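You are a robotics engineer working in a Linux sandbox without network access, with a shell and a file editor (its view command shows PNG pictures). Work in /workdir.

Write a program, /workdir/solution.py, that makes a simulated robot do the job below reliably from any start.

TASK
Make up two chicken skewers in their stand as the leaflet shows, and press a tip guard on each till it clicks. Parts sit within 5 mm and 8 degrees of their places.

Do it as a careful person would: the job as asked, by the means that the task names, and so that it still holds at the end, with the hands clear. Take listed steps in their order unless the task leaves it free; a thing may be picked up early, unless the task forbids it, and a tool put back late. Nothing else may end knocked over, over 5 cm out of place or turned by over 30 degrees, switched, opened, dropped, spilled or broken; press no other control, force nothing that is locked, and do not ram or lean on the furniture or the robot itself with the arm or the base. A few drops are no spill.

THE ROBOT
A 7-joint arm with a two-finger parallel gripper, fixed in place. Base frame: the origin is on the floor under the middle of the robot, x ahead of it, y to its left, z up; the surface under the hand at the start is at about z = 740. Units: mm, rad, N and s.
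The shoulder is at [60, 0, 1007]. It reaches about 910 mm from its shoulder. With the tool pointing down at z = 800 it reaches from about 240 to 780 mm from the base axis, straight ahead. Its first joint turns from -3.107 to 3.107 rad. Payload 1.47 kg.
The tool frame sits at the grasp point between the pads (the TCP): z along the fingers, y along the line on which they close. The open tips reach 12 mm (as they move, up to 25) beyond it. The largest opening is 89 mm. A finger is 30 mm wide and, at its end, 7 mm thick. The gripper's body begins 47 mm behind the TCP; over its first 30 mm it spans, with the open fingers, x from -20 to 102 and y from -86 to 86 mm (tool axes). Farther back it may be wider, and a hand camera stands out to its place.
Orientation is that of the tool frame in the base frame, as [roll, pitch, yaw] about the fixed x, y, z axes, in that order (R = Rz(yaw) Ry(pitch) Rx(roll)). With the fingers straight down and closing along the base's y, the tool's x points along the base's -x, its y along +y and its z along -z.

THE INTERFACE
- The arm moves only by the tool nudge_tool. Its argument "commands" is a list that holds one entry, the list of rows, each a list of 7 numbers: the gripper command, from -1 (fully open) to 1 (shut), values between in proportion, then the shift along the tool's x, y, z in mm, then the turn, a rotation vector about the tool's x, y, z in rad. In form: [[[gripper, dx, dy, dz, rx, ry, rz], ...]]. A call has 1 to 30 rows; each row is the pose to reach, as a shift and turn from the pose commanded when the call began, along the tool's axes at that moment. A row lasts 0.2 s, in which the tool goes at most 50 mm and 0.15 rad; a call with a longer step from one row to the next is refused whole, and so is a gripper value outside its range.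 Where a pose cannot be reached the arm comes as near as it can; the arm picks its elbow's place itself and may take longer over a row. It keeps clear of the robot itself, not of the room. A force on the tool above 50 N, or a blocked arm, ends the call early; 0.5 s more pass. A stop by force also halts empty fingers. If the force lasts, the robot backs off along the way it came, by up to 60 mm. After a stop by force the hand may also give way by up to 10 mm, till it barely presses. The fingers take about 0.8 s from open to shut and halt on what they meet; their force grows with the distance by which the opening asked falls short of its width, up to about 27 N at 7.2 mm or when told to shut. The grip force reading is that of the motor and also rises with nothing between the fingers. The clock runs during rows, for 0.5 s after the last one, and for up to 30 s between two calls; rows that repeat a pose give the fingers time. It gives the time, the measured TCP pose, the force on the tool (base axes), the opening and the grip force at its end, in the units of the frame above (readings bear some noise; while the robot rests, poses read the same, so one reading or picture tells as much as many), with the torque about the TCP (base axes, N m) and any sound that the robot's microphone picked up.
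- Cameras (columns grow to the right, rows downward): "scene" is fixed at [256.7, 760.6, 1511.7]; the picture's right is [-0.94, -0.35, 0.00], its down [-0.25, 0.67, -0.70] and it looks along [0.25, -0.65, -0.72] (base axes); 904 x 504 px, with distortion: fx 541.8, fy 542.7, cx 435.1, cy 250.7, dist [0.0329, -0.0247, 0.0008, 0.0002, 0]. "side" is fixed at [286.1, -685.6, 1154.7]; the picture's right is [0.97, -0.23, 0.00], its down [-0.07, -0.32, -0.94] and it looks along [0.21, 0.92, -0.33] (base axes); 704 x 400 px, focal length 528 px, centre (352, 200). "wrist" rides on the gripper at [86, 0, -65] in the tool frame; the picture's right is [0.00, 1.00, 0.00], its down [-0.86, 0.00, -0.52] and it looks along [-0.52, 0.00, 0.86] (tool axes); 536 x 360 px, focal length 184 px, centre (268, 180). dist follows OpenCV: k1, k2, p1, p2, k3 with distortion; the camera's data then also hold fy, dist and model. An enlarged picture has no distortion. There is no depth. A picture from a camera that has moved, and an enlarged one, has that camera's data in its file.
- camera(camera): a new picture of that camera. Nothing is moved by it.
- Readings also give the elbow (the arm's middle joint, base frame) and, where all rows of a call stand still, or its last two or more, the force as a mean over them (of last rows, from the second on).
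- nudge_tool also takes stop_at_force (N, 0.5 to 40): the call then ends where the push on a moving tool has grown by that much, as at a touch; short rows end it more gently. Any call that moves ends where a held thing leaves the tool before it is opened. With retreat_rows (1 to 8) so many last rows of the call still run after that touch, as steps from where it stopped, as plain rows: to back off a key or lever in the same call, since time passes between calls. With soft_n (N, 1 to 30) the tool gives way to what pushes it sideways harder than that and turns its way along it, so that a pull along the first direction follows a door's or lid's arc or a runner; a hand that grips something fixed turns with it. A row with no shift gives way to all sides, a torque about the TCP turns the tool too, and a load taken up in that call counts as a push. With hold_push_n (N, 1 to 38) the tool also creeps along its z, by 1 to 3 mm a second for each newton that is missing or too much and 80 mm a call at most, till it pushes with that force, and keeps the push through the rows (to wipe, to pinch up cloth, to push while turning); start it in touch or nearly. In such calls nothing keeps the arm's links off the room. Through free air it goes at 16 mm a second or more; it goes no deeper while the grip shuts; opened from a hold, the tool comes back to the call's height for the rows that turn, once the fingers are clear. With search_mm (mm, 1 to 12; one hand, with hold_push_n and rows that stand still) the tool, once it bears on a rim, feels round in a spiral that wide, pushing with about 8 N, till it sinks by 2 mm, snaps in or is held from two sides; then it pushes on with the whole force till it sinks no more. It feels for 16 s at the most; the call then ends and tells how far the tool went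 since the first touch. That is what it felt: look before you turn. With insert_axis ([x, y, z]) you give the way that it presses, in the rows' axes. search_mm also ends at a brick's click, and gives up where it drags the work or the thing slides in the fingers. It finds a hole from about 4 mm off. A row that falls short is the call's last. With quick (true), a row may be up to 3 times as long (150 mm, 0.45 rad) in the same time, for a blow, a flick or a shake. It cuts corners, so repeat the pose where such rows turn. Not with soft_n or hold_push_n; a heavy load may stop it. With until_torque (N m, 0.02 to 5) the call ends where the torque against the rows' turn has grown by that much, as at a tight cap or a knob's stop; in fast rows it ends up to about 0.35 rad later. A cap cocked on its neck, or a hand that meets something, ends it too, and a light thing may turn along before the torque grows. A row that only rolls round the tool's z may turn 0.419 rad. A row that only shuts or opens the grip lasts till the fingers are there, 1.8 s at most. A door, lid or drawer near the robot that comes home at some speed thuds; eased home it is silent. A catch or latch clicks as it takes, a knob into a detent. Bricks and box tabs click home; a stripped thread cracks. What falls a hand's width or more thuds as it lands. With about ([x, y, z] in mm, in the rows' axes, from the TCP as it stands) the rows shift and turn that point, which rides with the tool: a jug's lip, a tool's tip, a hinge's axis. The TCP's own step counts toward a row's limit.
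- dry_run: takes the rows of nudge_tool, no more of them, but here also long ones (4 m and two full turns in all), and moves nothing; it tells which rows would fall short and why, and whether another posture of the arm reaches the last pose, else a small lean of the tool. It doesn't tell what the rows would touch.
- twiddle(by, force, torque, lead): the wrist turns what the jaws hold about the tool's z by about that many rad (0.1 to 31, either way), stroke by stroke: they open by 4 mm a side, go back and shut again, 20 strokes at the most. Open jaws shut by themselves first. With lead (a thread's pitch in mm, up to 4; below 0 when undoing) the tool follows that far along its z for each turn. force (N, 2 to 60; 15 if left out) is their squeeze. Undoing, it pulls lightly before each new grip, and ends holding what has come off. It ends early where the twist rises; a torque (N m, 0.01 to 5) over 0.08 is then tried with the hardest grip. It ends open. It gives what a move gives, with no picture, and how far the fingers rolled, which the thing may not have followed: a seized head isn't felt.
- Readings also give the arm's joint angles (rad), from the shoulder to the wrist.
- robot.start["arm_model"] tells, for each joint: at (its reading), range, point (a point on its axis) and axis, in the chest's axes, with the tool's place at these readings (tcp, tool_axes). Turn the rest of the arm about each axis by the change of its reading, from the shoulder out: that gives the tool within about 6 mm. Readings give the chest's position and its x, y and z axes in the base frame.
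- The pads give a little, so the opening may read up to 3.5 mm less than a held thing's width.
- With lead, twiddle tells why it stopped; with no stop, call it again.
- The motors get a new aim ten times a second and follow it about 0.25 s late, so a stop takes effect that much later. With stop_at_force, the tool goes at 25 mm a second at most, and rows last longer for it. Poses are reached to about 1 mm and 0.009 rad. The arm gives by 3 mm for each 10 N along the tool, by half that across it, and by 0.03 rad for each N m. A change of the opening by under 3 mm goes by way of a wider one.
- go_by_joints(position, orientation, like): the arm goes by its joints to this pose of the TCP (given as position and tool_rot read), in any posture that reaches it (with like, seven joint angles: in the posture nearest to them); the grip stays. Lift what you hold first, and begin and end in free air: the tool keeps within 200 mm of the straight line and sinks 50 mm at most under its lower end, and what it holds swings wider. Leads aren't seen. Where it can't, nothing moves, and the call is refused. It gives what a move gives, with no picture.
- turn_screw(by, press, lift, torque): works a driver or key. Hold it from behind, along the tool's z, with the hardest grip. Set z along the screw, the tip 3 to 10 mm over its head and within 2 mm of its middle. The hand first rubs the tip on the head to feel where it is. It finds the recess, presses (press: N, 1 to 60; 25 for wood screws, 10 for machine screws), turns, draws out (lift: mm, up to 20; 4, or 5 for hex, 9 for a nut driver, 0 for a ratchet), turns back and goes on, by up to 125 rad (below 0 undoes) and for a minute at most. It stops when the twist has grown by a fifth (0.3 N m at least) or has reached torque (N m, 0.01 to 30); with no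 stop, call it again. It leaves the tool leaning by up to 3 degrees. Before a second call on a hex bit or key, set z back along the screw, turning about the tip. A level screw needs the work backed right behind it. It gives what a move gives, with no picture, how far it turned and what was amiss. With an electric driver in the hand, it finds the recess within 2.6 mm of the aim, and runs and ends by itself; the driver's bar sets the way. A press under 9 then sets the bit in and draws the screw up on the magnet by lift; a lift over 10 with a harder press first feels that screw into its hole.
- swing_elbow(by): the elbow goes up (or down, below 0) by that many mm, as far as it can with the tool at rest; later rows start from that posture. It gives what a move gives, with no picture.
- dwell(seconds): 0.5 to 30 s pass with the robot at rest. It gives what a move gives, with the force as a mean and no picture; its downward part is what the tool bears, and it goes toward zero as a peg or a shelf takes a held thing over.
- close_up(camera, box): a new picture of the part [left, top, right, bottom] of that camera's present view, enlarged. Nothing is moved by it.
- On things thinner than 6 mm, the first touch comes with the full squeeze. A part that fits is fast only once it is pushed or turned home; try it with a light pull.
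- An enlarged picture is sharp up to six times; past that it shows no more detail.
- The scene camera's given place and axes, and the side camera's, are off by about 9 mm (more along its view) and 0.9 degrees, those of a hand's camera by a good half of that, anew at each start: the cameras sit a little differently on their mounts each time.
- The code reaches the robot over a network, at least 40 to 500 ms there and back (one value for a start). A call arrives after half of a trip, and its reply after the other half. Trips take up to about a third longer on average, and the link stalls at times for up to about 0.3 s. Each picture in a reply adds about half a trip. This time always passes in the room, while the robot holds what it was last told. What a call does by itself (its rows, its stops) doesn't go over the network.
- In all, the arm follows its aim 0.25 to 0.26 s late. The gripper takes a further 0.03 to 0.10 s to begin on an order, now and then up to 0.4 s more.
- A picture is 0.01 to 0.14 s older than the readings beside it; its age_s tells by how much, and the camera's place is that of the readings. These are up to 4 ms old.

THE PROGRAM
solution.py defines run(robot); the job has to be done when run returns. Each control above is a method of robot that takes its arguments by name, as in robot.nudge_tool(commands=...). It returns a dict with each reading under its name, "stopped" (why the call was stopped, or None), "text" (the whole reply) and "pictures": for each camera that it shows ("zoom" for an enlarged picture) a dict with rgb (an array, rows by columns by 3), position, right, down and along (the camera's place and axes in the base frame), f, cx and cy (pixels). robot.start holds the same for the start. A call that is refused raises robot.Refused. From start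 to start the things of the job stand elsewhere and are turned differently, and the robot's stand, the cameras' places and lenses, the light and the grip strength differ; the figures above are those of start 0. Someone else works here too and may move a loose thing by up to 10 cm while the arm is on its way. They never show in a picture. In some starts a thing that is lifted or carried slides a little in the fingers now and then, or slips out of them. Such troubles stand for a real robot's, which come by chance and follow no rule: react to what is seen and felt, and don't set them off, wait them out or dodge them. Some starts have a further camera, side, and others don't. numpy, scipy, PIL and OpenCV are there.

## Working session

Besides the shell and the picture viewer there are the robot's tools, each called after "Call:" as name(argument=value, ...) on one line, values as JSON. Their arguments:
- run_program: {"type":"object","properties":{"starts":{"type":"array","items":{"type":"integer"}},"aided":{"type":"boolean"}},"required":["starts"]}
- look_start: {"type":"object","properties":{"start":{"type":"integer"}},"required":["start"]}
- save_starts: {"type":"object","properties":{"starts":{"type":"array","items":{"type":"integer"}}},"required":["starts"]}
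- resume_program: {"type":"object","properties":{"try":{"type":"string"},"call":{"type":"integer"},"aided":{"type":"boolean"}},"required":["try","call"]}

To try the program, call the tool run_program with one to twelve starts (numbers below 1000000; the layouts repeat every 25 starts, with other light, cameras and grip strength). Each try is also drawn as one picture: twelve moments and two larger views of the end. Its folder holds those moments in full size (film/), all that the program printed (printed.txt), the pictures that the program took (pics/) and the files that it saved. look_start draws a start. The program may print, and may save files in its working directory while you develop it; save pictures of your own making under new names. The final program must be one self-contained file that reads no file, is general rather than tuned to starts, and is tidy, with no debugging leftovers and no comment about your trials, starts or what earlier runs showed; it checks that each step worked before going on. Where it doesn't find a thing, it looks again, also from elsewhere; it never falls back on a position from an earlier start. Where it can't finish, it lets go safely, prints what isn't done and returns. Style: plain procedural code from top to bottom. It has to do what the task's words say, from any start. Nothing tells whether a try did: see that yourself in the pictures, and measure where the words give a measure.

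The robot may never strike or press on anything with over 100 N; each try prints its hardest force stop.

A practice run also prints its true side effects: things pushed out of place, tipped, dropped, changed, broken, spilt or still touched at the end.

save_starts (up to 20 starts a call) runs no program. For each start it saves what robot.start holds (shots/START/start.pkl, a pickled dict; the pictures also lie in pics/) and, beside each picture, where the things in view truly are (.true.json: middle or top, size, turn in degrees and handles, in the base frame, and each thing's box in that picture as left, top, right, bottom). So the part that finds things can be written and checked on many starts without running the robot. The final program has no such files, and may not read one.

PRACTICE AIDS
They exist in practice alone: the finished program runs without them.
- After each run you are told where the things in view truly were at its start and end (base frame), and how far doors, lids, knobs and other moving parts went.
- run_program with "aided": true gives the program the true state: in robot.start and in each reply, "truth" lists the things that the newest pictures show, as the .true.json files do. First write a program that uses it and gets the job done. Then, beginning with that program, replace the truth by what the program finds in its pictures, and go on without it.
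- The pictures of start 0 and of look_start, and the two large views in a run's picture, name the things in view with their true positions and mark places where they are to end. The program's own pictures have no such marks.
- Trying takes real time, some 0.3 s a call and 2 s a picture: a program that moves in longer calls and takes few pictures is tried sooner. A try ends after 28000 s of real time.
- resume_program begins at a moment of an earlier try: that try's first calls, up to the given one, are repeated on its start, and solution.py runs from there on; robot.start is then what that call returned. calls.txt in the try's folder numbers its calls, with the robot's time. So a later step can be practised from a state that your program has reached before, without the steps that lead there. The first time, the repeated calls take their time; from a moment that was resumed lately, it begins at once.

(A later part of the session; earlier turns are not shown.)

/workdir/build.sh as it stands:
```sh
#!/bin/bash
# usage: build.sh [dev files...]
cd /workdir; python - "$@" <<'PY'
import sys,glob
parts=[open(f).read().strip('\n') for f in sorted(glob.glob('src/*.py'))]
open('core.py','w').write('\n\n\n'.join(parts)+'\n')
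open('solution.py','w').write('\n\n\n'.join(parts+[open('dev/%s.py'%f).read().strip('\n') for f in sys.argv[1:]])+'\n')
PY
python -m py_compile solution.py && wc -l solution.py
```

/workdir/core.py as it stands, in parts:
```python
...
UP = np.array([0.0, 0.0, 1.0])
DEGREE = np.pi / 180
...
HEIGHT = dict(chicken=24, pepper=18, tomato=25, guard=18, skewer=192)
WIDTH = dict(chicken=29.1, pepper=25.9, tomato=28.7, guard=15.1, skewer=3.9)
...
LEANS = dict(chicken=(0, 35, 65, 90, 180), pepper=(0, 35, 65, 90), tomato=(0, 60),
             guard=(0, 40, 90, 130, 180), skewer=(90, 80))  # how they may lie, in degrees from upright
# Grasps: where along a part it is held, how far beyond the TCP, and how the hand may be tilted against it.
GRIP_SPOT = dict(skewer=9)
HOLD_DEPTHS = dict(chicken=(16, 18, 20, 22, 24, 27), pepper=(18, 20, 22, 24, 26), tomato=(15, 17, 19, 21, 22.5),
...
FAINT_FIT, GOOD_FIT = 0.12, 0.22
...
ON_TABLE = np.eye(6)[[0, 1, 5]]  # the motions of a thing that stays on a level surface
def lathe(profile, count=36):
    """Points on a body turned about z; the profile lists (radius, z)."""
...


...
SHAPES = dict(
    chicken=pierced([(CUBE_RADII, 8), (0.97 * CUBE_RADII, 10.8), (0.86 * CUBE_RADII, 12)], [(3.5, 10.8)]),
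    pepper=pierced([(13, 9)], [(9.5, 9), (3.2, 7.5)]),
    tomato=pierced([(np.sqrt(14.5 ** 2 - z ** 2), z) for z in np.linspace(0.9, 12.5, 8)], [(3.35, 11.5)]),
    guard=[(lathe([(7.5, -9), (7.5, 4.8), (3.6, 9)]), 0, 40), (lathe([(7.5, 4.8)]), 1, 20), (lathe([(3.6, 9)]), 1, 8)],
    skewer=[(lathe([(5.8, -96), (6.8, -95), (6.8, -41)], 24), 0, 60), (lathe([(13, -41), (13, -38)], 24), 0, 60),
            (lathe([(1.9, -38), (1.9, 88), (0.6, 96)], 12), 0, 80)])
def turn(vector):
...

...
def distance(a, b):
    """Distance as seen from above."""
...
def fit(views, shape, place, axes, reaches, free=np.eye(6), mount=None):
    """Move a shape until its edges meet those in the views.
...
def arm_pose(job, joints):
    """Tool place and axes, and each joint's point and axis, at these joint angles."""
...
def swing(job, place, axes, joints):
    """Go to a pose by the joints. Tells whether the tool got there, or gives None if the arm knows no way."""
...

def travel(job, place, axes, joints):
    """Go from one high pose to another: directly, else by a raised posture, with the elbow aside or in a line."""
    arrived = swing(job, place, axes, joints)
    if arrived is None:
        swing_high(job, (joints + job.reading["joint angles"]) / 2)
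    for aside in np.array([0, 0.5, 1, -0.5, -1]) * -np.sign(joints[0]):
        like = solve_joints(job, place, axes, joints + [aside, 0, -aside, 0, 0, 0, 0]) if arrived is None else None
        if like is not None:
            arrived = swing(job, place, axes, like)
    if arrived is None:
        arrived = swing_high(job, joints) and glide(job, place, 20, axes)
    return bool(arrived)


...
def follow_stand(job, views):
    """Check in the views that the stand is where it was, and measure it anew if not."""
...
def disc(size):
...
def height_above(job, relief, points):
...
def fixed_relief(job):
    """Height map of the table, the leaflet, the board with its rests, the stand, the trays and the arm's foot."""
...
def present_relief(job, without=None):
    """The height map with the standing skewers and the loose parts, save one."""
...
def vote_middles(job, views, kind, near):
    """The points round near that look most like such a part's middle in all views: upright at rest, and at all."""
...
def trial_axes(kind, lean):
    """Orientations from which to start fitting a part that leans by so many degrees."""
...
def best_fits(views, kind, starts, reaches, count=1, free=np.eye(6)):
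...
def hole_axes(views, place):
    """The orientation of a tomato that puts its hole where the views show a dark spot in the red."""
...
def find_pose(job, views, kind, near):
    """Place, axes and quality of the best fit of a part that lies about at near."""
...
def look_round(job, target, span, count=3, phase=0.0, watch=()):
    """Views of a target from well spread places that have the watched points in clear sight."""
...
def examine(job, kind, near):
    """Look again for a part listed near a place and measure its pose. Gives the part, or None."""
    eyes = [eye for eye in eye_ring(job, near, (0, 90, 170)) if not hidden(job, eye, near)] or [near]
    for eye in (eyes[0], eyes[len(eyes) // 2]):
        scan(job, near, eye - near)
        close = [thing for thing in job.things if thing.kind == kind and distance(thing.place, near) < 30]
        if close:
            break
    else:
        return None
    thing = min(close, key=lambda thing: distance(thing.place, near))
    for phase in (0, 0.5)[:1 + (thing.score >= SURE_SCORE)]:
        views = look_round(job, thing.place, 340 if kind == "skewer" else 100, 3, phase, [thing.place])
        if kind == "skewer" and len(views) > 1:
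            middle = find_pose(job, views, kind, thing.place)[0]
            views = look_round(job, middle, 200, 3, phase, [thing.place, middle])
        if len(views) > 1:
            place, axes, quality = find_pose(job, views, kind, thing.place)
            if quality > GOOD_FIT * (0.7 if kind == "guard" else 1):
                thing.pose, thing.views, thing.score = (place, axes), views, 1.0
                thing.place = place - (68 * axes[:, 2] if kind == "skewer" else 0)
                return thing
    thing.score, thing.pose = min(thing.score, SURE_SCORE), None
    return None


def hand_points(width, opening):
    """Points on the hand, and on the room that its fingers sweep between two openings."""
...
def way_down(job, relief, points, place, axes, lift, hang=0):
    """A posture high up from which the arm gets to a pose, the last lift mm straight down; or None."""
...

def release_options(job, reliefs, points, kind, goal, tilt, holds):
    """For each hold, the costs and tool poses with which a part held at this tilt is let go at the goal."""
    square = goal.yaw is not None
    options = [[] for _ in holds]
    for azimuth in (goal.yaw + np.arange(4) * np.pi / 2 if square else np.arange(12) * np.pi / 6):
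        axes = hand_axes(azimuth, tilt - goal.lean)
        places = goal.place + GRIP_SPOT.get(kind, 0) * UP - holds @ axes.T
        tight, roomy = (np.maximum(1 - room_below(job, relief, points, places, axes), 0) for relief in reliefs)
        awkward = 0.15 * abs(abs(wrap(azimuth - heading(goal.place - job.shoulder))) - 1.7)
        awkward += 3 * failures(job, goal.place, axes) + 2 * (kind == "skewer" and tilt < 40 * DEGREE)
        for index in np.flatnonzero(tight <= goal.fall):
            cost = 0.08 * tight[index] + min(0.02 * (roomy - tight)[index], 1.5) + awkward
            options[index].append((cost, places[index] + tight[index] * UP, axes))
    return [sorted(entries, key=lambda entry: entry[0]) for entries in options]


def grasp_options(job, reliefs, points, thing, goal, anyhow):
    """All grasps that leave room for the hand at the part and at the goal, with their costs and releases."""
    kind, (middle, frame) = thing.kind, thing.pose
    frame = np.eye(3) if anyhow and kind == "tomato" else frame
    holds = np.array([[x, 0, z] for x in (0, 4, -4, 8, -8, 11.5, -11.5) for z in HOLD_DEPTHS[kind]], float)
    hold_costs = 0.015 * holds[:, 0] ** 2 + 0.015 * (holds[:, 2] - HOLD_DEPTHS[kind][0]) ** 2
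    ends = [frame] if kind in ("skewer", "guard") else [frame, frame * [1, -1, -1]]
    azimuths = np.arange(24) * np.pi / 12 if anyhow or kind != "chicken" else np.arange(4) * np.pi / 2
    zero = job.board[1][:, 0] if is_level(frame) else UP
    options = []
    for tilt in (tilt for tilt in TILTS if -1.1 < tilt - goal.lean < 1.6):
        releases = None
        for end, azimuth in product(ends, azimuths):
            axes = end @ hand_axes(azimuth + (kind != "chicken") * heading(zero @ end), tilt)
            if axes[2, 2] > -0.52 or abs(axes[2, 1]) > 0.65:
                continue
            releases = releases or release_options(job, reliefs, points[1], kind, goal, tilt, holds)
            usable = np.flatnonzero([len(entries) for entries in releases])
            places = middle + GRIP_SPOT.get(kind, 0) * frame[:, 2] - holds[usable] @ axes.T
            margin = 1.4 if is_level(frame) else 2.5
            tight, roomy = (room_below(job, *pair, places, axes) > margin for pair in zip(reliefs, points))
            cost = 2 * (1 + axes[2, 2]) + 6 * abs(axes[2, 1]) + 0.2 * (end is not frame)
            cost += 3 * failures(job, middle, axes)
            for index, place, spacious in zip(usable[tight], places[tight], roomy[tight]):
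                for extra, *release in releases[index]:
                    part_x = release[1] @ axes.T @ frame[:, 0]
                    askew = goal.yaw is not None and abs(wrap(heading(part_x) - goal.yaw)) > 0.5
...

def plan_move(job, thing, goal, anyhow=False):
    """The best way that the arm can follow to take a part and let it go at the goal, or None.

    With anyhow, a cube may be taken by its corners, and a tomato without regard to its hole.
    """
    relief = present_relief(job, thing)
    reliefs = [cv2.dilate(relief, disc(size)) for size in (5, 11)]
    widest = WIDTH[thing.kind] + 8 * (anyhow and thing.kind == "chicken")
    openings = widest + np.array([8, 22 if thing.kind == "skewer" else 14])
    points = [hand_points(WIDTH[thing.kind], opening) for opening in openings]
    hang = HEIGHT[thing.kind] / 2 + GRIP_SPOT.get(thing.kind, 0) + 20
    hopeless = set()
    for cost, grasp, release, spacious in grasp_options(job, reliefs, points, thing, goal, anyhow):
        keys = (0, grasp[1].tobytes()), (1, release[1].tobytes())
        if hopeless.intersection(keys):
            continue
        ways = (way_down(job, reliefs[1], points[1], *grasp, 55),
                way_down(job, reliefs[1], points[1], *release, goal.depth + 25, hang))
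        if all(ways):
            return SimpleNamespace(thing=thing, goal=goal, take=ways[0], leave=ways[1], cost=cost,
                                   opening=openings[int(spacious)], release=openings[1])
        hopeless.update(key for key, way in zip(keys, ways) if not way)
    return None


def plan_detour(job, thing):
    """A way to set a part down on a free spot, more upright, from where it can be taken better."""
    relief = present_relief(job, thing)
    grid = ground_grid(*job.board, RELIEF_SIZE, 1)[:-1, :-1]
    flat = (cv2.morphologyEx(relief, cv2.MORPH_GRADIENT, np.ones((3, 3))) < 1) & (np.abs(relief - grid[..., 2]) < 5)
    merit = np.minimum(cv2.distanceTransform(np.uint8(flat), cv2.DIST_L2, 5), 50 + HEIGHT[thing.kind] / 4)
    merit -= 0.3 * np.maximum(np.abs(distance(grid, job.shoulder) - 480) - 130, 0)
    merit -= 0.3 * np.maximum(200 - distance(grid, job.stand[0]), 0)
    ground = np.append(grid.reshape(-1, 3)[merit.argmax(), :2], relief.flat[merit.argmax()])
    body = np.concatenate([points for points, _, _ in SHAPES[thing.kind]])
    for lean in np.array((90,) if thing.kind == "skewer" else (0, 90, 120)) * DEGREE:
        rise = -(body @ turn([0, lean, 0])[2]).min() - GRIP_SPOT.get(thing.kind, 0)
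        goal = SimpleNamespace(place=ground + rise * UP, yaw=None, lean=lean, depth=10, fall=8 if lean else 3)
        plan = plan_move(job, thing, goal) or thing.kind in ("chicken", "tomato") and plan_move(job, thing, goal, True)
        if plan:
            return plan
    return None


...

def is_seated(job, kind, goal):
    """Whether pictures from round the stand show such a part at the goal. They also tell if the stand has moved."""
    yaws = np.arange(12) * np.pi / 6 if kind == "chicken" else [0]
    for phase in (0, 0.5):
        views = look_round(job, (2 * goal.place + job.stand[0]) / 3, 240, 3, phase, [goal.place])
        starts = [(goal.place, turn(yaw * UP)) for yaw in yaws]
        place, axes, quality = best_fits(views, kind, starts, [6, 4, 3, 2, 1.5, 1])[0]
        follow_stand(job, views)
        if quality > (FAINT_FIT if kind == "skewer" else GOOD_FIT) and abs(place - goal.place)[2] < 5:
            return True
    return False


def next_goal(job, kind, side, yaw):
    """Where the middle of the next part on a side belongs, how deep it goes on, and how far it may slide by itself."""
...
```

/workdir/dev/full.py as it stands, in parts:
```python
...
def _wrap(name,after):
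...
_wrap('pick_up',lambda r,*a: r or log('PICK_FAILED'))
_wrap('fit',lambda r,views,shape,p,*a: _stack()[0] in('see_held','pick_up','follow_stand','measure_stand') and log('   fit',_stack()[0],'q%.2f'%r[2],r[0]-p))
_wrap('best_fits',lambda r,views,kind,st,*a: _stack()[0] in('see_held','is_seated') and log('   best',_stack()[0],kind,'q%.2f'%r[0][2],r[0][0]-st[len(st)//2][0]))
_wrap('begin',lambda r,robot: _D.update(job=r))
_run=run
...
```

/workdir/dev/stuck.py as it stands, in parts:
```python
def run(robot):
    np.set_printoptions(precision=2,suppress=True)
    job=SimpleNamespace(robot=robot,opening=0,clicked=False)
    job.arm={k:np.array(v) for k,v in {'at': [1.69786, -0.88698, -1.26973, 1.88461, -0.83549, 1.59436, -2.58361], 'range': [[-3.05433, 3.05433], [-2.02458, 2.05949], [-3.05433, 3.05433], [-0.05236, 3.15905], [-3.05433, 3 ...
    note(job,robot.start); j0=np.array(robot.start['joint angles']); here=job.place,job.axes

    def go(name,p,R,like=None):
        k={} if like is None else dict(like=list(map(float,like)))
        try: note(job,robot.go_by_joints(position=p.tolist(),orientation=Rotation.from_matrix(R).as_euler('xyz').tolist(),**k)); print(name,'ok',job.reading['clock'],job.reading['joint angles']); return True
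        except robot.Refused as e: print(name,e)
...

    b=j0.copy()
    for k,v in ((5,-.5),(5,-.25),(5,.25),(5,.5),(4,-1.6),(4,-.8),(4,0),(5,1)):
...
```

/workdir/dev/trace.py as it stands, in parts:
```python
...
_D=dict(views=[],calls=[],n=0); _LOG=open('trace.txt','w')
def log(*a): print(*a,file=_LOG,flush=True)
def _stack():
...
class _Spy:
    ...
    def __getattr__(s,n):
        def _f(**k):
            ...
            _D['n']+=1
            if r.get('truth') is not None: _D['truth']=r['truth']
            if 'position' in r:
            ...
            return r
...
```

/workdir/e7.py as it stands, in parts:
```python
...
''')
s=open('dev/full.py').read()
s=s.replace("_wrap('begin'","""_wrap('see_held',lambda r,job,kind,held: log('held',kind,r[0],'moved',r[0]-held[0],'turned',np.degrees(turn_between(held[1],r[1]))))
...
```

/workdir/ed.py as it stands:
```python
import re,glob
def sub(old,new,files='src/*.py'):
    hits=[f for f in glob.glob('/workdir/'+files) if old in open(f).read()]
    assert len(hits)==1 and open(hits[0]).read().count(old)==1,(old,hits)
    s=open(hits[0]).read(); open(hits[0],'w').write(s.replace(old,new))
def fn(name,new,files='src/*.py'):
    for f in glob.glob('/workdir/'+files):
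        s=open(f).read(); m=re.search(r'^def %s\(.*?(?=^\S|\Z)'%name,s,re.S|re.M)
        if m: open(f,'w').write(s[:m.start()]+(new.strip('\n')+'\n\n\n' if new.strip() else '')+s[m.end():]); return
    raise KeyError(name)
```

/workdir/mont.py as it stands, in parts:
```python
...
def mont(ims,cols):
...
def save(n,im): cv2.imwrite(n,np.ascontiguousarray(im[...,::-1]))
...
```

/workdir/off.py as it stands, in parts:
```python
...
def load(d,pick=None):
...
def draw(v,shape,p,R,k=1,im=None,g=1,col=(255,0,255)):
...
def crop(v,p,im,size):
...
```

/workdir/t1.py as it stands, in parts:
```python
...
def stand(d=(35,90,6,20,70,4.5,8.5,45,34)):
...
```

View /workdir/v/a.png

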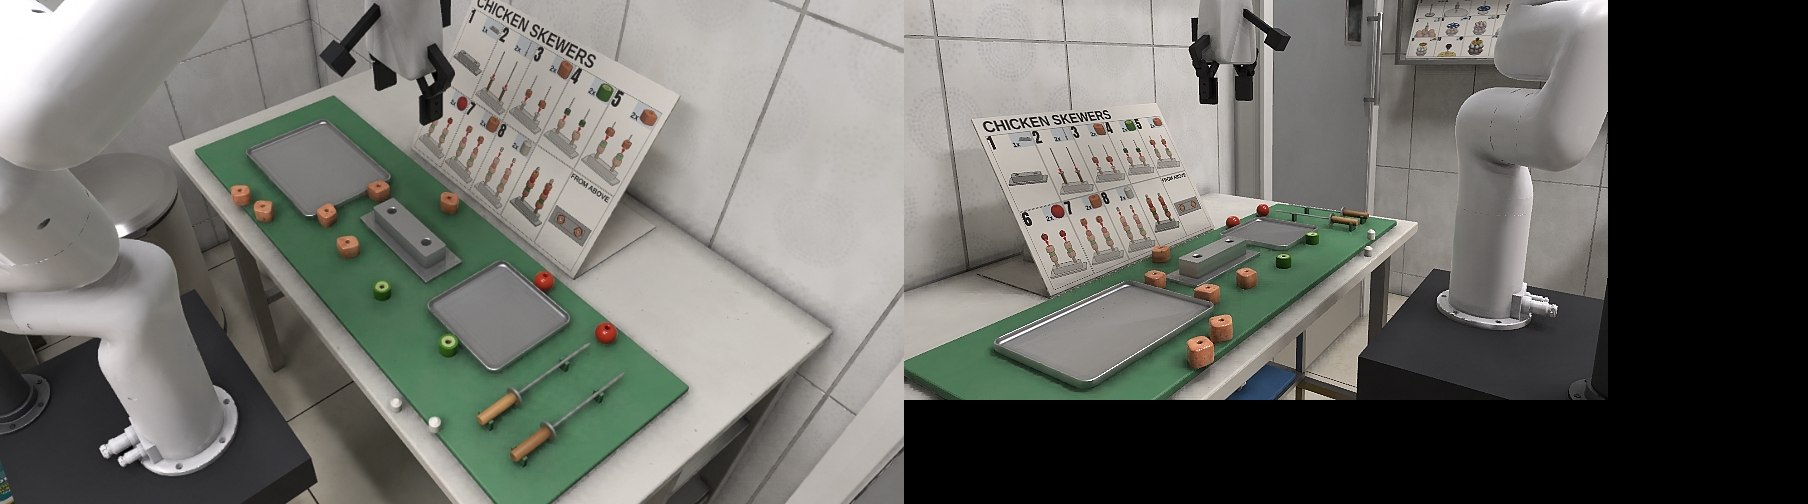

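```bash
cd /workdir && python - <<'E'
from ed import *
sub('''def travel(job, place, axes, joints):
    """Go from one high pose to another: directly, else by a raised posture, with the elbow aside or in a line."""
''','''def wrist_backwards(job):
    return job.reading["joint angles"][5] < 0


def unfold_wrist(job):
    """Bring a wrist that is bent backwards to its usual side, in short swings high above the worktop."""
    first, _, third, _, fifth, _, last = job.reading["joint angles"]
    for roll, bend in ((fifth, -0.3), (fifth, 0.3), (fifth / 2, 0.5), (0, 0.5), (0, 1.0)):
        joints = np.array([first, -0.5, third, 2.1, roll, bend, last])
        swing(job, *arm_pose(job, joints)[:2], joints)


def travel(job, place, axes, joints):
    """Go from one high pose to another: directly, else by a raised posture, with the elbow aside or in a line."""
    if wrist_backwards(job):
        unfold_wrist(job)
''')
sub("    return bool(arrived)\n","    return bool(arrived) and not wrist_backwards(job)\n")
fn('is_seated','''
def is_seated(job, kind, goal):
    """Whether pictures from round the stand show such a part at the goal. They also tell if the stand has moved."""
    yaws = np.arange(12) * np.pi / 6 if kind == "chicken" else [0]
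    shape = SHAPES[kind][-1:] if kind == "skewer" else SHAPES[kind]
    for phase in (0, 0.5):
        views = look_round(job, (2 * goal.place + job.stand[0]) / 3, 240, 3, phase, [goal.place])
        fits = [fit(views, shape, goal.place, turn(yaw * UP), [6, 4, 3, 2, 1.5, 1]) for yaw in yaws]
        place, _, quality = max(fits, key=lambda entry: entry[2])
        follow_stand(job, views)
        if quality > (FAINT_FIT if kind == "skewer" else GOOD_FIT) and abs(place - goal.place)[2] < 5:
            return True
    return False
''')
sub("GRIP_SPOT = dict(skewer=9)","GRIP_SPOTS = dict(skewer=(9, 40, -12))")
sub("def release_options(job, reliefs, points, kind, goal, tilt, holds):","def release_options(job, reliefs, points, kind, goal, tilt, along, holds):")
sub("places = goal.place + GRIP_SPOT.get(kind, 0) * UP - holds @ axes.T","places = goal.place + along * np.cos(goal.lean) * UP - holds @ axes.T")
sub("def grasp_options(job, reliefs, points, thing, goal, anyhow):","def grasp_options(job, reliefs, points, thing, goal, along, anyhow):")
sub('''frame = np.eye(3) if anyhow and kind == "tomato" else frame''','''frame = np.eye(3) if anyhow and kind != "chicken" else frame''')
sub("release_options(job, reliefs, points[1], kind, goal, tilt, holds)","release_options(job, reliefs, points[1], kind, goal, tilt, along, holds)")
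sub("places = middle + GRIP_SPOT.get(kind, 0) * frame[:, 2]","places = middle + along * frame[:, 2]")
fn('plan_move','''
def plan_move(job, thing, goal, anyhow=False):
    """The best way that the arm can follow to take a part and let it go at the goal, or None.

    With anyhow, a cube may be taken by its corners, and a round part without regard to how it lies.
    """
    relief = present_relief(job, thing)
    reliefs = [cv2.dilate(relief, disc(size)) for size in (5, 11)]
    widest = WIDTH[thing.kind] + 8 * (anyhow and thing.kind != "tomato")
    openings = widest + np.array([8, 22 if thing.kind == "skewer" else 14])
    points = [hand_points(WIDTH[thing.kind], opening) for opening in openings]
    for along in GRIP_SPOTS.get(thing.kind, (0,)):
        hang, hopeless = HEIGHT[thing.kind] / 2 + along + 20, set()
        for cost, grasp, release, spacious in grasp_options(job, reliefs, points, thing, goal, along, anyhow):
            keys = (0, grasp[1].tobytes()), (1, release[1].tobytes())
            if hopeless.intersection(keys):
                continue
            ways = (way_down(job, reliefs[1], points[1], *grasp, 55),
                    way_down(job, reliefs[1], points[1], *release, goal.depth + 25, hang))
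            if all(ways):
                return SimpleNamespace(thing=thing, goal=goal, take=ways[0], leave=ways[1], cost=cost,
                                       opening=openings[int(spacious)], release=openings[1])
            hopeless.update(key for key, way in zip(keys, ways) if not way)
    return None
''')
sub("rise = -(body @ turn([0, lean, 0])[2]).min() - GRIP_SPOT.get(thing.kind, 0)","rise = -(body @ turn([0, lean, 0])[2]).min()")
sub('''thing.kind in ("chicken", "tomato") and plan_move(job, thing, goal, True)''','''thing.kind != "skewer" and plan_move(job, thing, goal, True)''')
s=open('dev/stuck.py').read()
s=s[:s.index("    b=j0.copy")]+'''
    print(travel(job,p,R,j),job.reading['joint angles'],job.reading['clock'])
'''
open('dev/stuck.py','w').write(s)
E
./build.sh stuck
cat > t46.py <<'E'
from off import *
ims=[]
for d,n in (('029_start27',408),('029_start29',399),('029_start35',345),('029_start35',371)):
    job,V,D=load('runs/'+d,lambda v:n<=v['n']<n+3); job.ground=fixed_relief(job); kind='guard'
    resting,anywhere=vote_middles(job,V,kind,V[0]['target']); print(d,resting,anywhere)
    for lean in LEANS[kind]:
        starts=[(anywhere if lean%180 else resting,a) for a in trial_axes(kind,lean)]
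        starts=best_fits(V,kind,starts,[3,3,2],2,np.eye(6) if lean%180 else ON_TABLE)
        p,R,q=best_fits(V,kind,starts,[3,2,1.5,1,1])[0]; body=np.concatenate([x for x,_,_ in SHAPES[kind]])
        print('  ',lean,p,R[:,2],round(q,3),height_above(job,job.ground,p+body@R.T).min().round(1))
    p,R,q=find_pose(job,V,kind,V[0]['target'])
    ims+=[crop(v,p,draw(v,SHAPES[kind],p,R,2),230) for v in V]
save('v/a.png',mont(ims,6))
E
python t46.py
```

```text
1198 solution.py
029_start27 [413.91 238.91 763.64] [412.91 236.91 769.64]
   0 [413.95 238.57 765.71] [-0.04  0.01  1.  ] 0.168 2.8
   40 [414.04 235.86 765.14] [-0.03 -0.61  0.79] 0.269 -0.2
   90 [414.12 237.19 765.35] [-0.  1. -0.] 0.252 4.2
   130 [414.17 238.28 762.19] [ 0.03  0.66 -0.75] 0.273 -0.6
   180 [414.3  238.86 763.18] [ 0.04  0.11 -0.99] 0.182 0.2
029_start29 [356.71 245.54 764.04] [356.71 245.54 764.04]
   0 [356.15 245.07 759.47] [-0.02  0.07  1.  ] 0.248 -4.1
   40 [356.83 245.77 760.96] [-0.42 -0.22  0.88] 0.391 -4.6
   90 [357.27 245.89 761.58] [-0.88 -0.48  0.01] 0.382 -0.0
   130 [357.32 245.97 761.96] [-0.76 -0.44 -0.49] 0.284 -1.0
   180 [356.8  245.58 762.5 ] [-0.3  -0.21 -0.93] 0.221 -1.2
029_start35 [401.37   9.99 763.15] [401.37   9.99 761.15]
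   0 [402.05  10.57 760.46] [-0.06 -0.21  0.97] 0.219 -3.1
   40 [401.89  11.08 759.92] [-0.35 -0.54  0.77] 0.347 -4.9
   90 [401.67  11.68 761.19] [-0.32 -0.95  0.01] 0.375 0.5
   130 [401.79  11.13 762.53] [-0.3  -0.56 -0.77] 0.266 0.2
   180 [401.58  10.17 764.69] [-0.13 -0.02 -0.99] 0.21 2.2
029_start35 [287.51 157.1  749.15] [286.51 159.1  755.15]
   0 [288.44 156.53 749.23] [0.01 0.05 1.  ] 0.115 0.7
   40 [287.01 159.05 751.78] [-0.68  0.07  0.73] 0.065 -3.3
   90 [286.72 159.09 752.07] [-0.88  0.46 -0.06] 0.112 -3.1
   130 [287.06 160.04 755.7 ] [ 0.46 -0.51 -0.73] 0.069 7.5
   180 [288.03 156.68 746.86] [-0.07 -0.08 -0.99] 0.086 -1.6
```

Call:
resume_program(try="029_start31", call=598)

```text
start 31: the program ran to its end; ended at 961 s after 6 calls; force stops 0; side effects: skewer chicken14 is still touched; picture: runs/034_start31/film.png
truly, at the start (base frame, mm): steel skewer middle [441.0, -230.0, 771.0], turned -90.0 degrees; chicken cube middle [382.0, 128.0, 766.0], turned 161.0 degrees; green pepper ring middle [374.0, 24.0, 763.0], turned 69.0 degrees; chicken cube middle [306.0, 342.0, 766.0], turned 151.0 degrees; cherry tomato middle [570.0, -230.0, 766.0], turned 112.0 degrees; chicken cube middle [569.0, 113.0, 766.0], turned -57.0 degrees; steel skewer middle [441.0, -290.0, 771.0], turned -90.0 degrees; chicken cube middle [495.0, 210.0, 766.0], turned 179.0 degrees; green pepper ring middle [388.0, -112.0, 763.0], turned -79.0 degrees; chicken cube middle [394.0, 210.0, 766.0], turned 90.0 degrees; cherry tomato middle [570.0, -110.0, 767.0], turned 104.0 degrees; chicken cube middle [318.0, 283.0, 766.0], turned -44.0 degrees; tip guard middle [302.0, -196.0, 763.0], turned -103.0 degrees; tip guard middle [285.0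, -137.0, 749.0], turned -55.0 degrees; skewer stand middle [470.0, 90.0, 771.0], turned -90.0 degrees; long green board middle [450.0, 90.0, 756.0], turned -90.0 degrees
truly, at the end (base frame, mm): steel skewer middle [470.0, 135.0, 857.0], turned 27.0 degrees; chicken cube middle [470.0, 136.0, 873.0], turned -40.0 degrees; green pepper ring middle [470.0, 46.0, 852.0], turned -66.0 degrees; chicken cube middle [306.0, 342.0, 766.0], turned 151.0 degrees; cherry tomato middle [570.0, -230.0, 766.0], turned 112.0 degrees; chicken cube middle [470.0, 136.0, 831.0], turned -89.0 degrees; steel skewer middle [470.0, 45.0, 857.0], turned -10.0 degrees; chicken cube middle [469.0, 45.0, 831.0], turned 124.0 degrees; green pepper ring middle [470.0, 136.0, 852.0], turned -168.0 degrees; chicken cube middle [420.0, -293.0, 766.0], turned 80.0 degrees; cherry tomato middle [570.0, -110.0, 766.0], turned 104.0 degrees; chicken cube middle [400.0, 312.0, 1029.0], turned 133.0 degrees; tip guard middle [302.0, -196.0, 763.0], turned -103.0 degrees; tip guard middle [285.0, -137.0, 749.0], turned -55.0 degrees; steel meat tray middle [450.0, 340.0, 760.0], turned -90.0 degrees; skewer stand middle [470.0, 90.0, 771.0], turned -90.0 degrees
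True [0.717, -0.29, 0.021, 2.19, 0.012, 0.983, -0.01] 961.1
```

View /workdir/v/a.png

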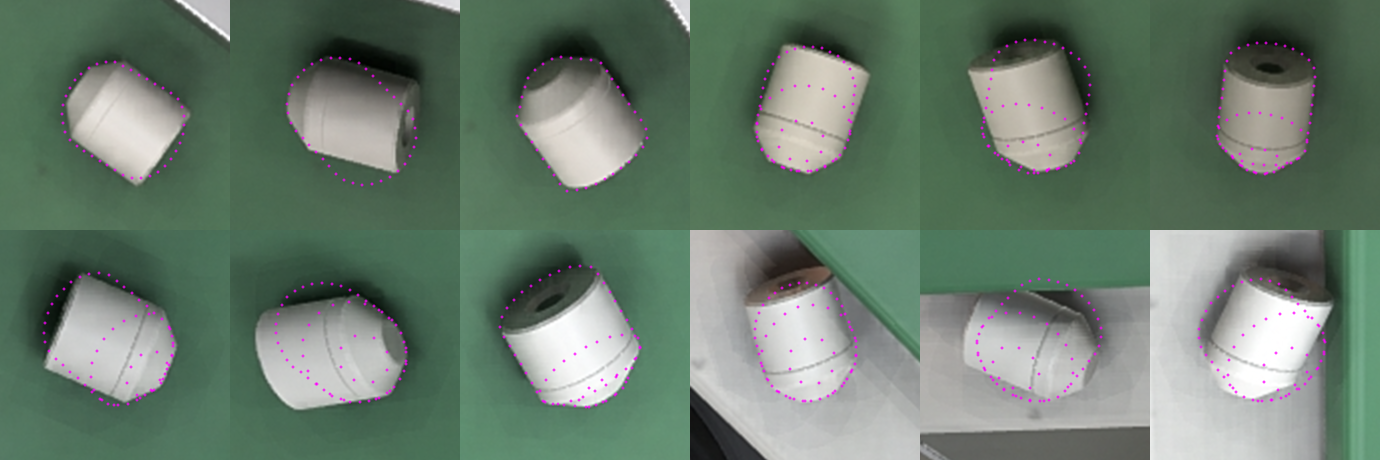

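```bash
cd /workdir && python - <<'E'
from ed import *
sub('''    guard=[(lathe([(7.5, -9), (7.5, 4.8), (3.6, 9)]), 0, 40), (lathe([(7.5, 4.8)]), 1, 20), (lathe([(3.6, 9)]), 1, 8)],
''','''    guard=[(lathe([(7.5, -9), (7.5, 4.8), (3.6, 9)]), 0, 40), (lathe([(7.5, 4.8)]), 1, 20), (lathe([(3.6, 9)]), 1, 8),
           (lathe([(7.5, -9)]), -1, 20), (lathe([(2.3, -9)]), -1, 8)],
''')
fn('find_pose','''
def unrest(job, kind, place, axes):
    """How unlikely a pose is for a part at rest: it floats, is sunk into the worktop, or leans."""
    points = place + np.concatenate([points for points, _, _ in SHAPES[kind]]) @ axes.T
    gaps = [height_above(job, job.ground, points + shift).min() for shift in lathe([(2, 0)], 8)]
    floating, sunk = min(gaps) - (6 if kind == "skewer" else 2.5), -max(gaps) - 2
    return 0.04 * max(floating, min(sunk, 4), 0) - 0.03 * axes[2, 2] ** 2 - 0.05 * (2 * axes[2, 2] ** 2 - 1) ** 2


def find_pose(job, views, kind, near):
    """Place, axes and quality of the best fit of a part that lies about at near."""
    resting, anywhere = vote_middles(job, views, kind, near)
    found = []
    for lean in LEANS[kind]:
        if kind == "skewer":
            starts = [(anywhere + 68 * axes[:, 2], axes) for axes in trial_axes(kind, lean)]
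            starts = best_fits(views, kind, starts, [6, 4, 2], 3)
            starts = [(place + slide * axes[:, 2], axes) for place, axes, _ in starts for slide in range(-16, 17, 4)]
        elif lean % 180:
            starts = best_fits(views, kind, product([resting, anywhere], trial_axes(kind, lean)), [3, 3, 2], 2)
        else:
            starts = best_fits(views, kind, product([resting], trial_axes(kind, lean)), [3, 3, 2], 2, ON_TABLE)
        if kind == "chicken":
            starts = [(place, axes @ turn([flip, 0, 0]) @ turn(quarter * np.pi / 2 * UP))
                      for place, axes, _ in starts for flip in (0, np.pi) for quarter in range(4)]
        elif kind == "tomato":
            starts = [(place, hole_axes(views, place)) for place, _, _ in starts]
        place, axes, quality = best_fits(views, kind, starts, [3, 2] * (kind != "tomato") + [1.5, 1, 1])[0]
        found.append((place, axes, quality - unrest(job, kind, place, axes)))
    place, axes, quality = max(found, key=lambda entry: entry[2])
    gap = height_above(job, job.ground, place) - HEIGHT[kind] / 2
    if abs(axes[2, 2]) > np.cos((12 if kind == "guard" else 5) * DEGREE) and abs(gap) < 3:
        level = turn(np.cross(axes[:, 2], UP) * np.sign(axes[2, 2])) @ axes
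        place, axes, _ = fit(views, SHAPES[kind], place - gap * UP, level, [1.5, 1], ON_TABLE)
    return place, axes, quality
''')
sub('''    return 0.04 * max(floating, min(sunk, 4), 0) - 0.03 * axes[2, 2] ** 2 - 0.05 * (2 * axes[2, 2] ** 2 - 1) ** 2
''','''    upright = axes[2, 2] ** 2
    return 0.04 * max(floating, min(sunk, 4), 0) + (1 - upright) * (0.02 + 0.25 * upright)
''')
E
./build.sh trace full
cat > t44.py <<'E'
"""re-run find_pose on all logged poses of a kind"""
from off import *
import re
kind=sys.argv[1]; R_=[]; F=[]; T=[]; k=0
for d in sorted(glob.glob('runs/0[2-9]*/trace.txt'))[int(sys.argv[2])::2]:
    for l in open(d):
        m=re.match(r'pose %s \[(.*?)\] \[(.*?)\] tilt(\d+) q(\S+) TRUTH \w+ d\[(.*)\] yaw\S+ tilt(\d+)'%kind,l)
        if not m: continue
        k+=1
        if len(sys.argv)>3 and m[6] in('0','90' if kind=='skewer' else '') and k%int(sys.argv[3]): continue
        ns=eval('['+m[1]+']'); tr=np.array(m[2].split(),float)+np.array(m[5].split(),float)
        job,V,D=load(d[:-10],lambda v:v['n'] in ns); job.ground=fixed_relief(job)
        if kind=='skewer' and V[0]['span']<300: continue
        t=time.time(); p,R,q=find_pose(job,V,kind,V[0]['target']); tilt=np.degrees(np.arccos(np.clip(R[2,2],-1,1))); tt=int(m[6])
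        if distance(tr,V[0]['target'])>(30 if kind!='skewer' else 110): F.append(q); continue
        if kind not in('guard','skewer'): tilt,tt=min(tilt,180-tilt),min(tt,180-tt)
        R_.append((q,np.linalg.norm(p-tr),abs(tilt-tt),time.time()-t))
        if abs(tilt-tt)>5 or q<.25 or R_[-1][1]>2.5: print(d[5:-10],ns[0],'tilt %.0f/%d q%.2f (was %s)'%(tilt,tt,q,m[4]),(tr-p).round(1))
        elif tt>5 and kind!='skewer': T.append(round(q,2))
print(kind,len(R_),np.min(R_,0),np.median(R_,0),np.max(R_,0),'tumbled ok',np.array(T),'false',np.sort(F)[-6:])
E
(python t44.py guard 0 >/tmp/a & python t44.py guard 1; wait; cat /tmp/a); for k in pepper chicken tomato skewer; do (python t44.py $k 0 5 >/tmp/a & python t44.py $k 1 5; wait; cat /tmp/a); done
```

```text
1268 solution.py
027_start115 174 tilt 0/0 q0.16 (was 0.17) [-0.3  0.3  0. ]
029_start35 470 tilt 35/89 q0.09 (was 0.15) [-0.7  0.3 -1.7]
029_start35 500 tilt 88/89 q0.23 (was 0.14) [0.4 0.2 0.3]
029_start35 645 tilt 83/89 q0.09 (was 0.16) [ 2.4 -2.5 -3.4]
029_start35 661 tilt 88/89 q0.15 (was 0.09) [ 1.6 -0.5 -1.7]
029_start35 664 tilt 88/89 q0.23 (was 0.11) [1.3 1.4 1.5]
029_start35 703 tilt 87/89 q0.19 (was 0.13) [ 2.7 -0.6 -3.6]
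guard 60 [0.09 0.1  0.   0.35] [0.44 1.11 0.   0.38] [ 0.74  4.81 54.39  0.77] tumbled ok [0.4  0.44 0.43 0.41 0.48 0.5  0.45 0.5  0.43 0.34 0.29 0.29 0.29 0.31 0.32 0.28 0.26 0.31 0.27] false [0.06 0.07 0.07 0.07 0.07 0.08]
020_start106 200 tilt 0/0 q0.22 (was 0.22) [1.2 0.5 0.1]
026_start10 168 tilt 92/0 q0.13 (was 0.19) [ 0.4 -2.5  1.7]
026_start10 173 tilt 2/0 q0.10 (was 0.19) [ 1.  -3.7  4.3]
029_start34 316 tilt 23/0 q0.07 (was 0.11) [ 2.5  1.2 -0.4]
guard 48 [0.07 0.36 0.   0.24] [0.55 1.09 0.   0.38] [ 0.75  5.76 91.5   0.92] tumbled ok [0.45 0.42] false [0.06 0.07 0.07 0.1  0.13 0.14]
pepper 11 [0.38 0.44 0.   0.36] [0.67 0.83 0.   0.44] [0.74 1.35 0.61 0.78] tumbled ok [0.38 0.52] false []
pepper 16 [0.33 0.96 0.   0.34] [0.63 1.34 0.   0.39] [0.74 2.23 0.7  0.66] tumbled ok [0.43 0.54 0.65 0.51 0.74 0.48 0.33] false []
chicken 29 [0.45 0.14 0.   1.28] [0.63 1.19 0.   1.76] [0.72 2.16 1.65 2.92] tumbled ok [0.46 0.45] false []
chicken 34 [0.39 0.45 0.   1.16] [0.62 1.29 0.   1.75] [0.77 2.29 2.43 2.97] tumbled ok [0.41 0.42 0.41 0.54 0.39 0.47 0.43] false []
tomato 23 [0.42 0.4  0.   0.24] [0.64 1.12 0.41 0.27] [0.84 1.55 2.86 0.49] tumbled ok [0.46 0.66 0.64 0.5  0.55 0.61 0.56 0.6  0.64 0.64 0.51 0.73 0.7  0.42 0.47 0.48] false []
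tomato 19 [0.57 0.7  0.   0.25] [0.7  1.36 0.98 0.29] [0.84 1.73 4.   0.55] tumbled ok [0.7  0.74 0.69 0.71 0.72 0.64 0.61 0.6  0.63 0.59 0.57 0.63 0.67] false []
skewer 14 [0.48 0.25 0.04 1.2 ] [0.54 1.03 0.17 1.42] [0.59 2.17 0.45 2.02] tumbled ok [] false []
skewer 11 [0.38 0.93 0.   1.19] [0.57 1.36 0.1  1.56] [0.6  1.56 0.34 2.66] tumbled ok [] false []
```

```bash
cd /workdir && grep "pose guard" runs/026_start10/trace.txt runs/027_start115/trace.txt | cut -c1-170; sed -i "s/^for d,n in .*/for d,n in (('026_start10',168),('026_start10',173),('027_start115',174),('020_start106',200),('029_start34',316),('029_start35',500)):/" t46.py && python t46.py | grep -v "^   \(40\|130\|180\)"
```

```text
runs/026_start10/trace.txt:pose guard [149, 150, 151] [364.93 -32.13 762.85] tilt0 q0.59 TRUTH guard d[ 1.1 -0.9  0.2] yaw-93 tilt0
runs/026_start10/trace.txt:pose guard [161, 162] [451.1  619.29 748.85] tilt180 q-0.12 TRUTH guard d[  18.9 -484.3  202.2] yaw-154 tilt0
runs/026_start10/trace.txt:pose guard [165, 166] [576.18 598.66 748.85] tilt0 q0.07 TRUTH guard d[-106.2 -463.7  202.2] yaw-154 tilt0
runs/026_start10/trace.txt:pose guard [168, 169, 170] [285.91   2.7  744.85] tilt1 q0.19 TRUTH guard d[ 1.1 -3.7  4.1] yaw163 tilt0
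runs/026_start10/trace.txt:pose guard [173, 174, 175] [286.03   2.68 744.74] tilt2 q0.19 TRUTH guard d[ 1.  -3.7  4.3] yaw163 tilt0
runs/026_start10/trace.txt:pose guard [178, 179, 180] [262.39 101.9  748.85] tilt0 q0.01 TRUTH guard d[  24.6 -102.9    0.2] yaw163 tilt0
runs/026_start10/trace.txt:pose guard [182, 183, 184] [285.87  -0.45 748.85] tilt0 q0.42 TRUTH guard d[ 1.1 -0.5  0.2] yaw163 tilt0
runs/027_start115/trace.txt:pose guard [164, 165, 166] [370.96 226.86 763.03] tilt0 q0.65 TRUTH guard d[ 0.   0.1 -0. ] yaw-128 tilt0
runs/027_start115/trace.txt:pose guard [174, 175, 176] [175.28 370.75 749.03] tilt0 q0.17 TRUTH guard d[-0.3  0.3 -0. ] yaw124 tilt0
026_start10 [285.76   4.02 747.85] [285.76  -0.98 753.85]
   0 [285.91   2.7  744.85] [-0.01  0.01  1.  ] 0.193 -4.1
   90 [286.37  -2.93 753.24] [-0.2   0.95 -0.22] 0.131 5.0
026_start10 [285.91   4.7  747.85] [284.91  -0.3  753.85]
   0 [286.03   2.68 744.74] [-0.02  0.02  1.  ] 0.189 -4.3
   90 [284.95   2.1  753.07] [-0.27 -0.92 -0.28] 0.098 4.7
027_start115 [174.82 368.04 748.03] [174.82 370.04 754.03]
   0 [175.   370.11 748.86] [0.03 0.08 1.  ] 0.165 -0.8
   90 [173.43 369.48 751.38] [ 0.8   0.59 -0.11] 0.064 3.4
020_start106 [ 283.81 -134.6   749.92] [ 282.81 -137.6   753.92]
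   0 [ 283.88 -137.58  748.21] [-0.02  0.02  1.  ] 0.224 -0.9
   90 [ 282.61 -138.83  753.26] [ 0.29  0.92 -0.26] 0.077 4.9
029_start34 [284.87 -19.82 749.7 ] [283.87 -13.82 753.7 ]
   0 [284.46 -21.68 748.96] [0.11 0.01 0.99] -0.055 -0.5
   90 [284.99 -11.63 752.87] [-0.33 -0.89 -0.33] 0.105 4.5
029_start35 [288.51 158.1  749.15] [287.51 159.1  751.15]
   0 [288.33 158.17 748.82] [0.06 0.11 0.99] 0.1 -0.2
   90 [287.7  158.52 749.85] [-0.45 -0.89  0.04] 0.149 -5.0
```

View /workdir/v/a.png

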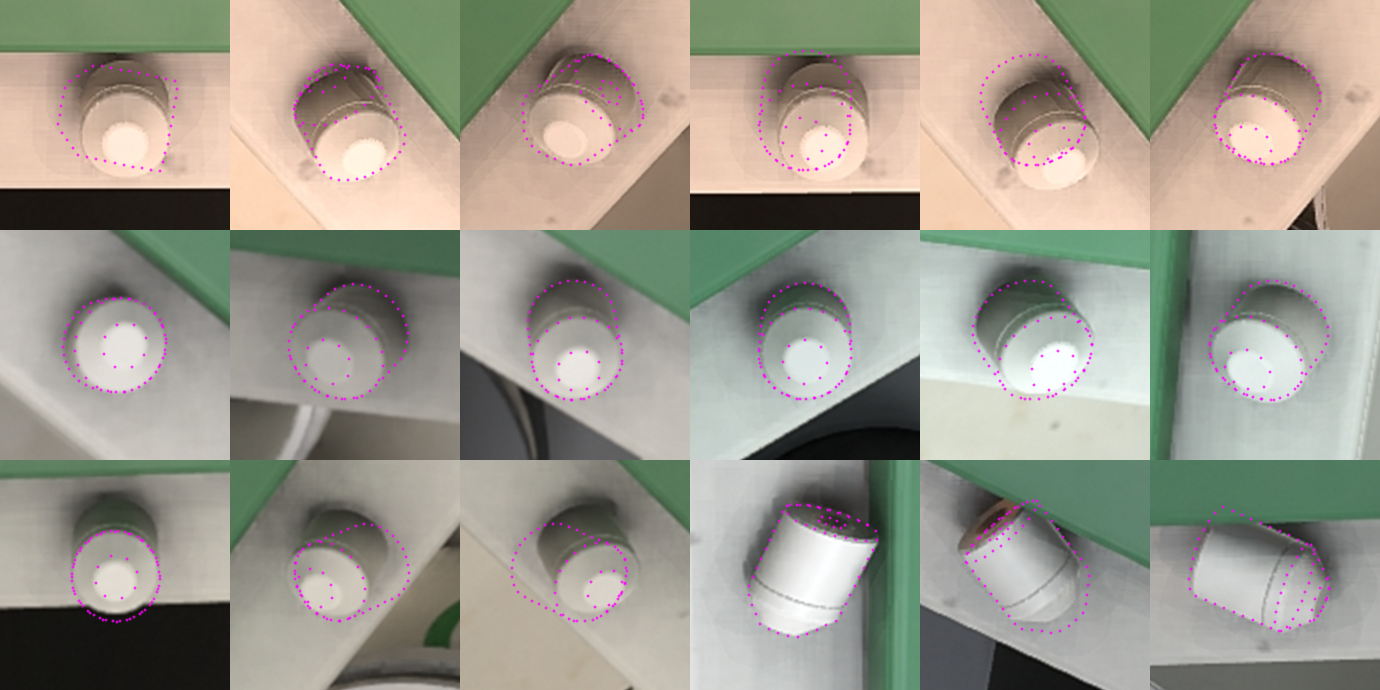

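```bash
cd /workdir && cat > t47.py <<'E'
from off import *
import re
S=[]
for d in sorted(glob.glob('runs/0[2-9]*/trace.txt')):
    for l in open(d):
        m=re.match(r'pose guard \[(.*?)\] \[(.*?)\] tilt(\d+) q(\S+) TRUTH \w+ d\[(.*)\] yaw\S+ tilt(\d+)',l)
        if not m or m[6]!='0': continue
        ns=eval('['+m[1]+']'); tr=np.array(m[2].split(),float)+np.array(m[5].split(),float)
        if tr[2]>755: continue
        job,V,D=load(d[:-10],lambda v:v['n'] in ns); job.ground=fixed_relief(job)
        if distance(tr,V[0]['target'])>30: continue
        r,a=vote_middles(job,V,'guard',V[0]['target']); b=np.append(a[:2],r[2]); out=[]
        for st,r1,r2 in (([r],[3,3,2],[3,2,1.5,1,1]),([r,b],[3,3,2],[3,2,1.5,1,1]),([r,b],[3,3,2],[1.5,1,1]),([r,b],[2,2,1.5],[1.5,1,1]),([r,b],[2,1.5,1],[1.5,1,1]),([r,b,*(b+lathe([(1.5,0)],6))],[2,1.5,1],[1.5,1,1])):
            s=best_fits(V,'guard',product(st,[np.eye(3)]),r1,2,ON_TABLE); p,R,q=best_fits(V,'guard',s,r2)[0]; out.append('%.2f/%.1f'%(q,np.linalg.norm(p-tr)))
        print(d[9:-10].ljust(9),ns[0],(a-tr).round(0),*out)
E
python t47.py
```

```text
start103  179 [ 0. -0.  5.] 0.50/0.4 0.50/0.4 0.50/0.4 0.50/0.4 0.50/0.4 0.50/0.4
start103  193 [ 0. -1.  4.] 0.47/0.5 0.47/0.5 0.47/0.5 0.47/0.5 0.47/0.5 0.47/0.5
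start103  210 [-1. -1.  6.] 0.53/0.4 0.53/0.4 0.53/0.4 0.53/0.4 0.53/0.4 0.53/0.4
start105  178 [0. 0. 5.] 0.48/0.9 0.48/0.9 0.48/0.9 0.48/0.9 0.48/0.9 0.48/0.9
start106  200 [-2. -1.  5.] 0.22/1.5 0.23/1.4 0.22/1.4 0.24/1.5 0.23/1.5 0.22/1.4
start108  225 [-0. -1.  5.] 0.37/0.8 0.37/0.8 0.37/0.8 0.37/0.8 0.37/0.8 0.37/0.8
start109  173 [-1. -1.  5.] 0.36/0.9 0.36/0.9 0.36/0.9 0.36/0.9 0.36/0.9 0.36/0.9
start110  160 [ 0. -0.  5.] 0.28/0.9 0.28/0.9 0.28/0.9 0.28/0.9 0.28/0.9 0.28/0.9
start114  194 [ 0. -0.  5.] 0.43/1.0 0.43/1.0 0.43/1.0 0.42/1.0 0.43/1.0 0.42/1.0
start113  173 [-1. -1.  5.] 0.28/0.6 0.28/0.6 0.29/1.7 0.30/1.7 0.29/1.7 0.29/1.7
start115  171 [ 0. -1.  3.] 0.32/0.6 0.32/0.6 0.32/0.6 0.32/0.6 0.32/0.6 0.32/0.6
start116  171 [-1. -1.  6.] 0.45/0.5 0.45/0.5 0.44/0.5 0.44/0.6 0.44/0.6 0.44/0.5
start121  179 [-2.  1.  5.] 0.37/1.0 0.37/1.0 0.37/1.0 0.37/1.0 0.36/1.0 0.37/1.0
start10   168 [-1.  0.  5.] 0.19/5.6 0.31/1.0 0.28/1.3 0.30/1.2 0.30/1.2 0.30/1.2
start10   173 [-2.  1.  5.] 0.19/5.8 0.37/1.3 0.37/1.3 0.37/1.3 0.37/1.3 0.37/1.3
start10   182 [-1.  1.  5.] 0.42/1.2 0.43/1.2 0.43/1.2 0.43/1.2 0.43/1.2 0.44/1.2
start115  174 [-0. -1.  5.] 0.17/1.0 0.35/0.8 0.35/0.8 0.35/0.8 0.35/0.8 0.35/0.8
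start120  166 [-1. -0.  5.] 0.38/1.2 0.38/1.2 0.38/1.2 0.38/1.2 0.38/1.2 0.38/1.2
start121  166 [-1.  1.  5.] 0.40/1.1 0.40/1.1 0.40/1.1 0.40/1.1 0.40/1.1 0.41/1.1
start128  172 [ 1. -1.  5.] 0.49/0.9 0.49/0.9 0.49/0.9 0.49/0.9 0.49/0.9 0.49/0.9
start40   548 [-1. -0.  6.] 0.37/0.6 0.37/0.6 0.37/0.6 0.37/0.6 0.36/0.6 0.36/0.6
start29   417 [ 1. -0.  5.] 0.27/1.1 0.27/1.1 0.26/1.1 0.26/1.1 0.27/1.1 0.26/1.1
start29   435 [ 1. -0.  5.] 0.29/1.3 0.29/1.3 0.29/1.3 0.29/1.3 0.29/1.3 0.29/1.3
start33   302 [ 1. -0.  5.] 0.36/1.0 0.36/1.0 0.36/1.0 0.36/1.0 0.36/1.0 0.36/1.0
start34   316 [-0. -1.  5.] -0.06/8.7 0.31/1.2 0.31/1.2 0.31/1.2 0.31/1.2 0.31/1.2
start34   319 [-0. -2.  5.] 0.35/1.6 0.35/1.6 0.35/1.6 0.35/1.6 0.35/1.6 0.35/1.6
start35   375 [-2. -1.  4.] 0.32/0.8 0.32/0.8 0.32/0.8 0.32/0.7 0.32/0.8 0.32/0.7
```

```bash
cd /workdir && python - <<'E'
from ed import *
sub('''            starts = best_fits(views, kind, product([resting], trial_axes(kind, lean)), [3, 3, 2], 2, ON_TABLE)
''','''            starts = product([resting, np.append(anywhere[:2], resting[2])], trial_axes(kind, lean))
            starts = best_fits(views, kind, starts, [3, 3, 2], 2, ON_TABLE)
''')
sub('(0.7 if kind == "guard" else 1)','(0.8 if kind == "guard" else 1)')
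sub('''in('see_held','pick_up','follow_stand','measure_stand') and log('   fit',_stack()[0],''','''in('see_held','pick_up','follow_stand','measure_stand')+('is_seated',)*(len(shape)==1) and log('   fit',_stack()[0],''','dev/full.py')
sub("_wrap('begin'","_wrap('unfold_wrist',lambda r,*a: log('UNFOLD FAILED-POSTURE'))\n_wrap('begin'",'dev/full.py')
sub('''            if r.get('truth') is not None''','''            if 'like' in k and np.abs(np.subtract(k['like'],r['joint angles'])).max()>.6: log('POSTURE FAILED',np.array(k['like']),r['joint angles'])
            if _D['n']>2500: raise SystemError('too many calls')
            if r.get('truth') is not None''','dev/trace.py')
E
./build.sh trace full
cat > t48.py <<'E'
from off import *
for d,n,kind,filled,side in (('029_start30',69,'skewer',{0:31},1),('029_start27',439,'guard',{0:172,1:122},1),('029_start26',286,'tomato',{0:122,1:97},1),('029_start35',500,'guard',{0:172,1:122},1)):
    job,V,D=load('runs/'+d,lambda v:n<=v['n']<n+3); job.ground=fixed_relief(job); job.filled=filled; job.failed=[]
    p,R,q=find_pose(job,V,kind,V[0]['target']); th=SimpleNamespace(kind=kind,place=p,pose=(p,R),score=1); job.things=[th]
    t=time.time(); a=plan_move(job,th,next_goal(job,kind,side,None)); b=a or plan_detour(job,th)
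    print(d,kind,round(q,2),(p-job.stand[0])@job.stand[1],'direct' if a else 'detour' if b else None,b and ((p-b.take.place)@b.take.axes,b.take.axes[2],b.goal.lean,b.opening),round(time.time()-t,1))
E
python t48.py; cat plan_all.sh
```

```text
1272 solution.py
029_start30 skewer -0.01 [  32.81 -382.72   14.95] direct (array([12.8 ,  0.  , 18.37]), array([ 0.08, -0.  , -1.  ]), 0, np.float64(25.9)) 1.4
029_start27 guard 0.48 [-55.3  -53.69   6.93] detour (array([ 4.,  0., 24.]), array([-0.31,  0.  , -0.95]), np.float64(0.0), np.float64(37.1)) 7.8
029_start26 tomato 0.6 [ 47.44 -42.2   13.21] None None 15.8
029_start35 guard 0.23 [-180.96   67.19   -6.46] detour (array([11.5,  0. , 20. ]), array([ 0.,  0., -1.]), np.float64(0.0), np.float64(37.1)) 7.7
export OMP_NUM_THREADS=1 OPENBLAS_NUM_THREADS=1; echo $@ | xargs -n1 -P2 python t10.py | sort -n | python -c "
import sys
for l in sys.stdin:
    w=l.split(); print(*w[:2],*[x for x in w[2:] if '/' not in x or '!' in x or float(x[1:].split('/')[0])>2.9 or (x[0]!='s' and abs(int(x.split('/')[1][1:]))>38)])"
```

```bash
cd /workdir && sed -i "s/'029_start30',69/'029_start30',66/" t48.py && python t48.py | head -1; (bash plan_all.sh $(seq 0 24) > /tmp/plan_all.txt 2>&1 &)
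```

```text
029_start30 skewer 0.54 [  -0.8  -379.02   18.61] direct (array([44.  ,  0.  , 16.85]), array([-0.1 , -0.  , -0.99]), 0, np.float64(25.9)) 2.5
```

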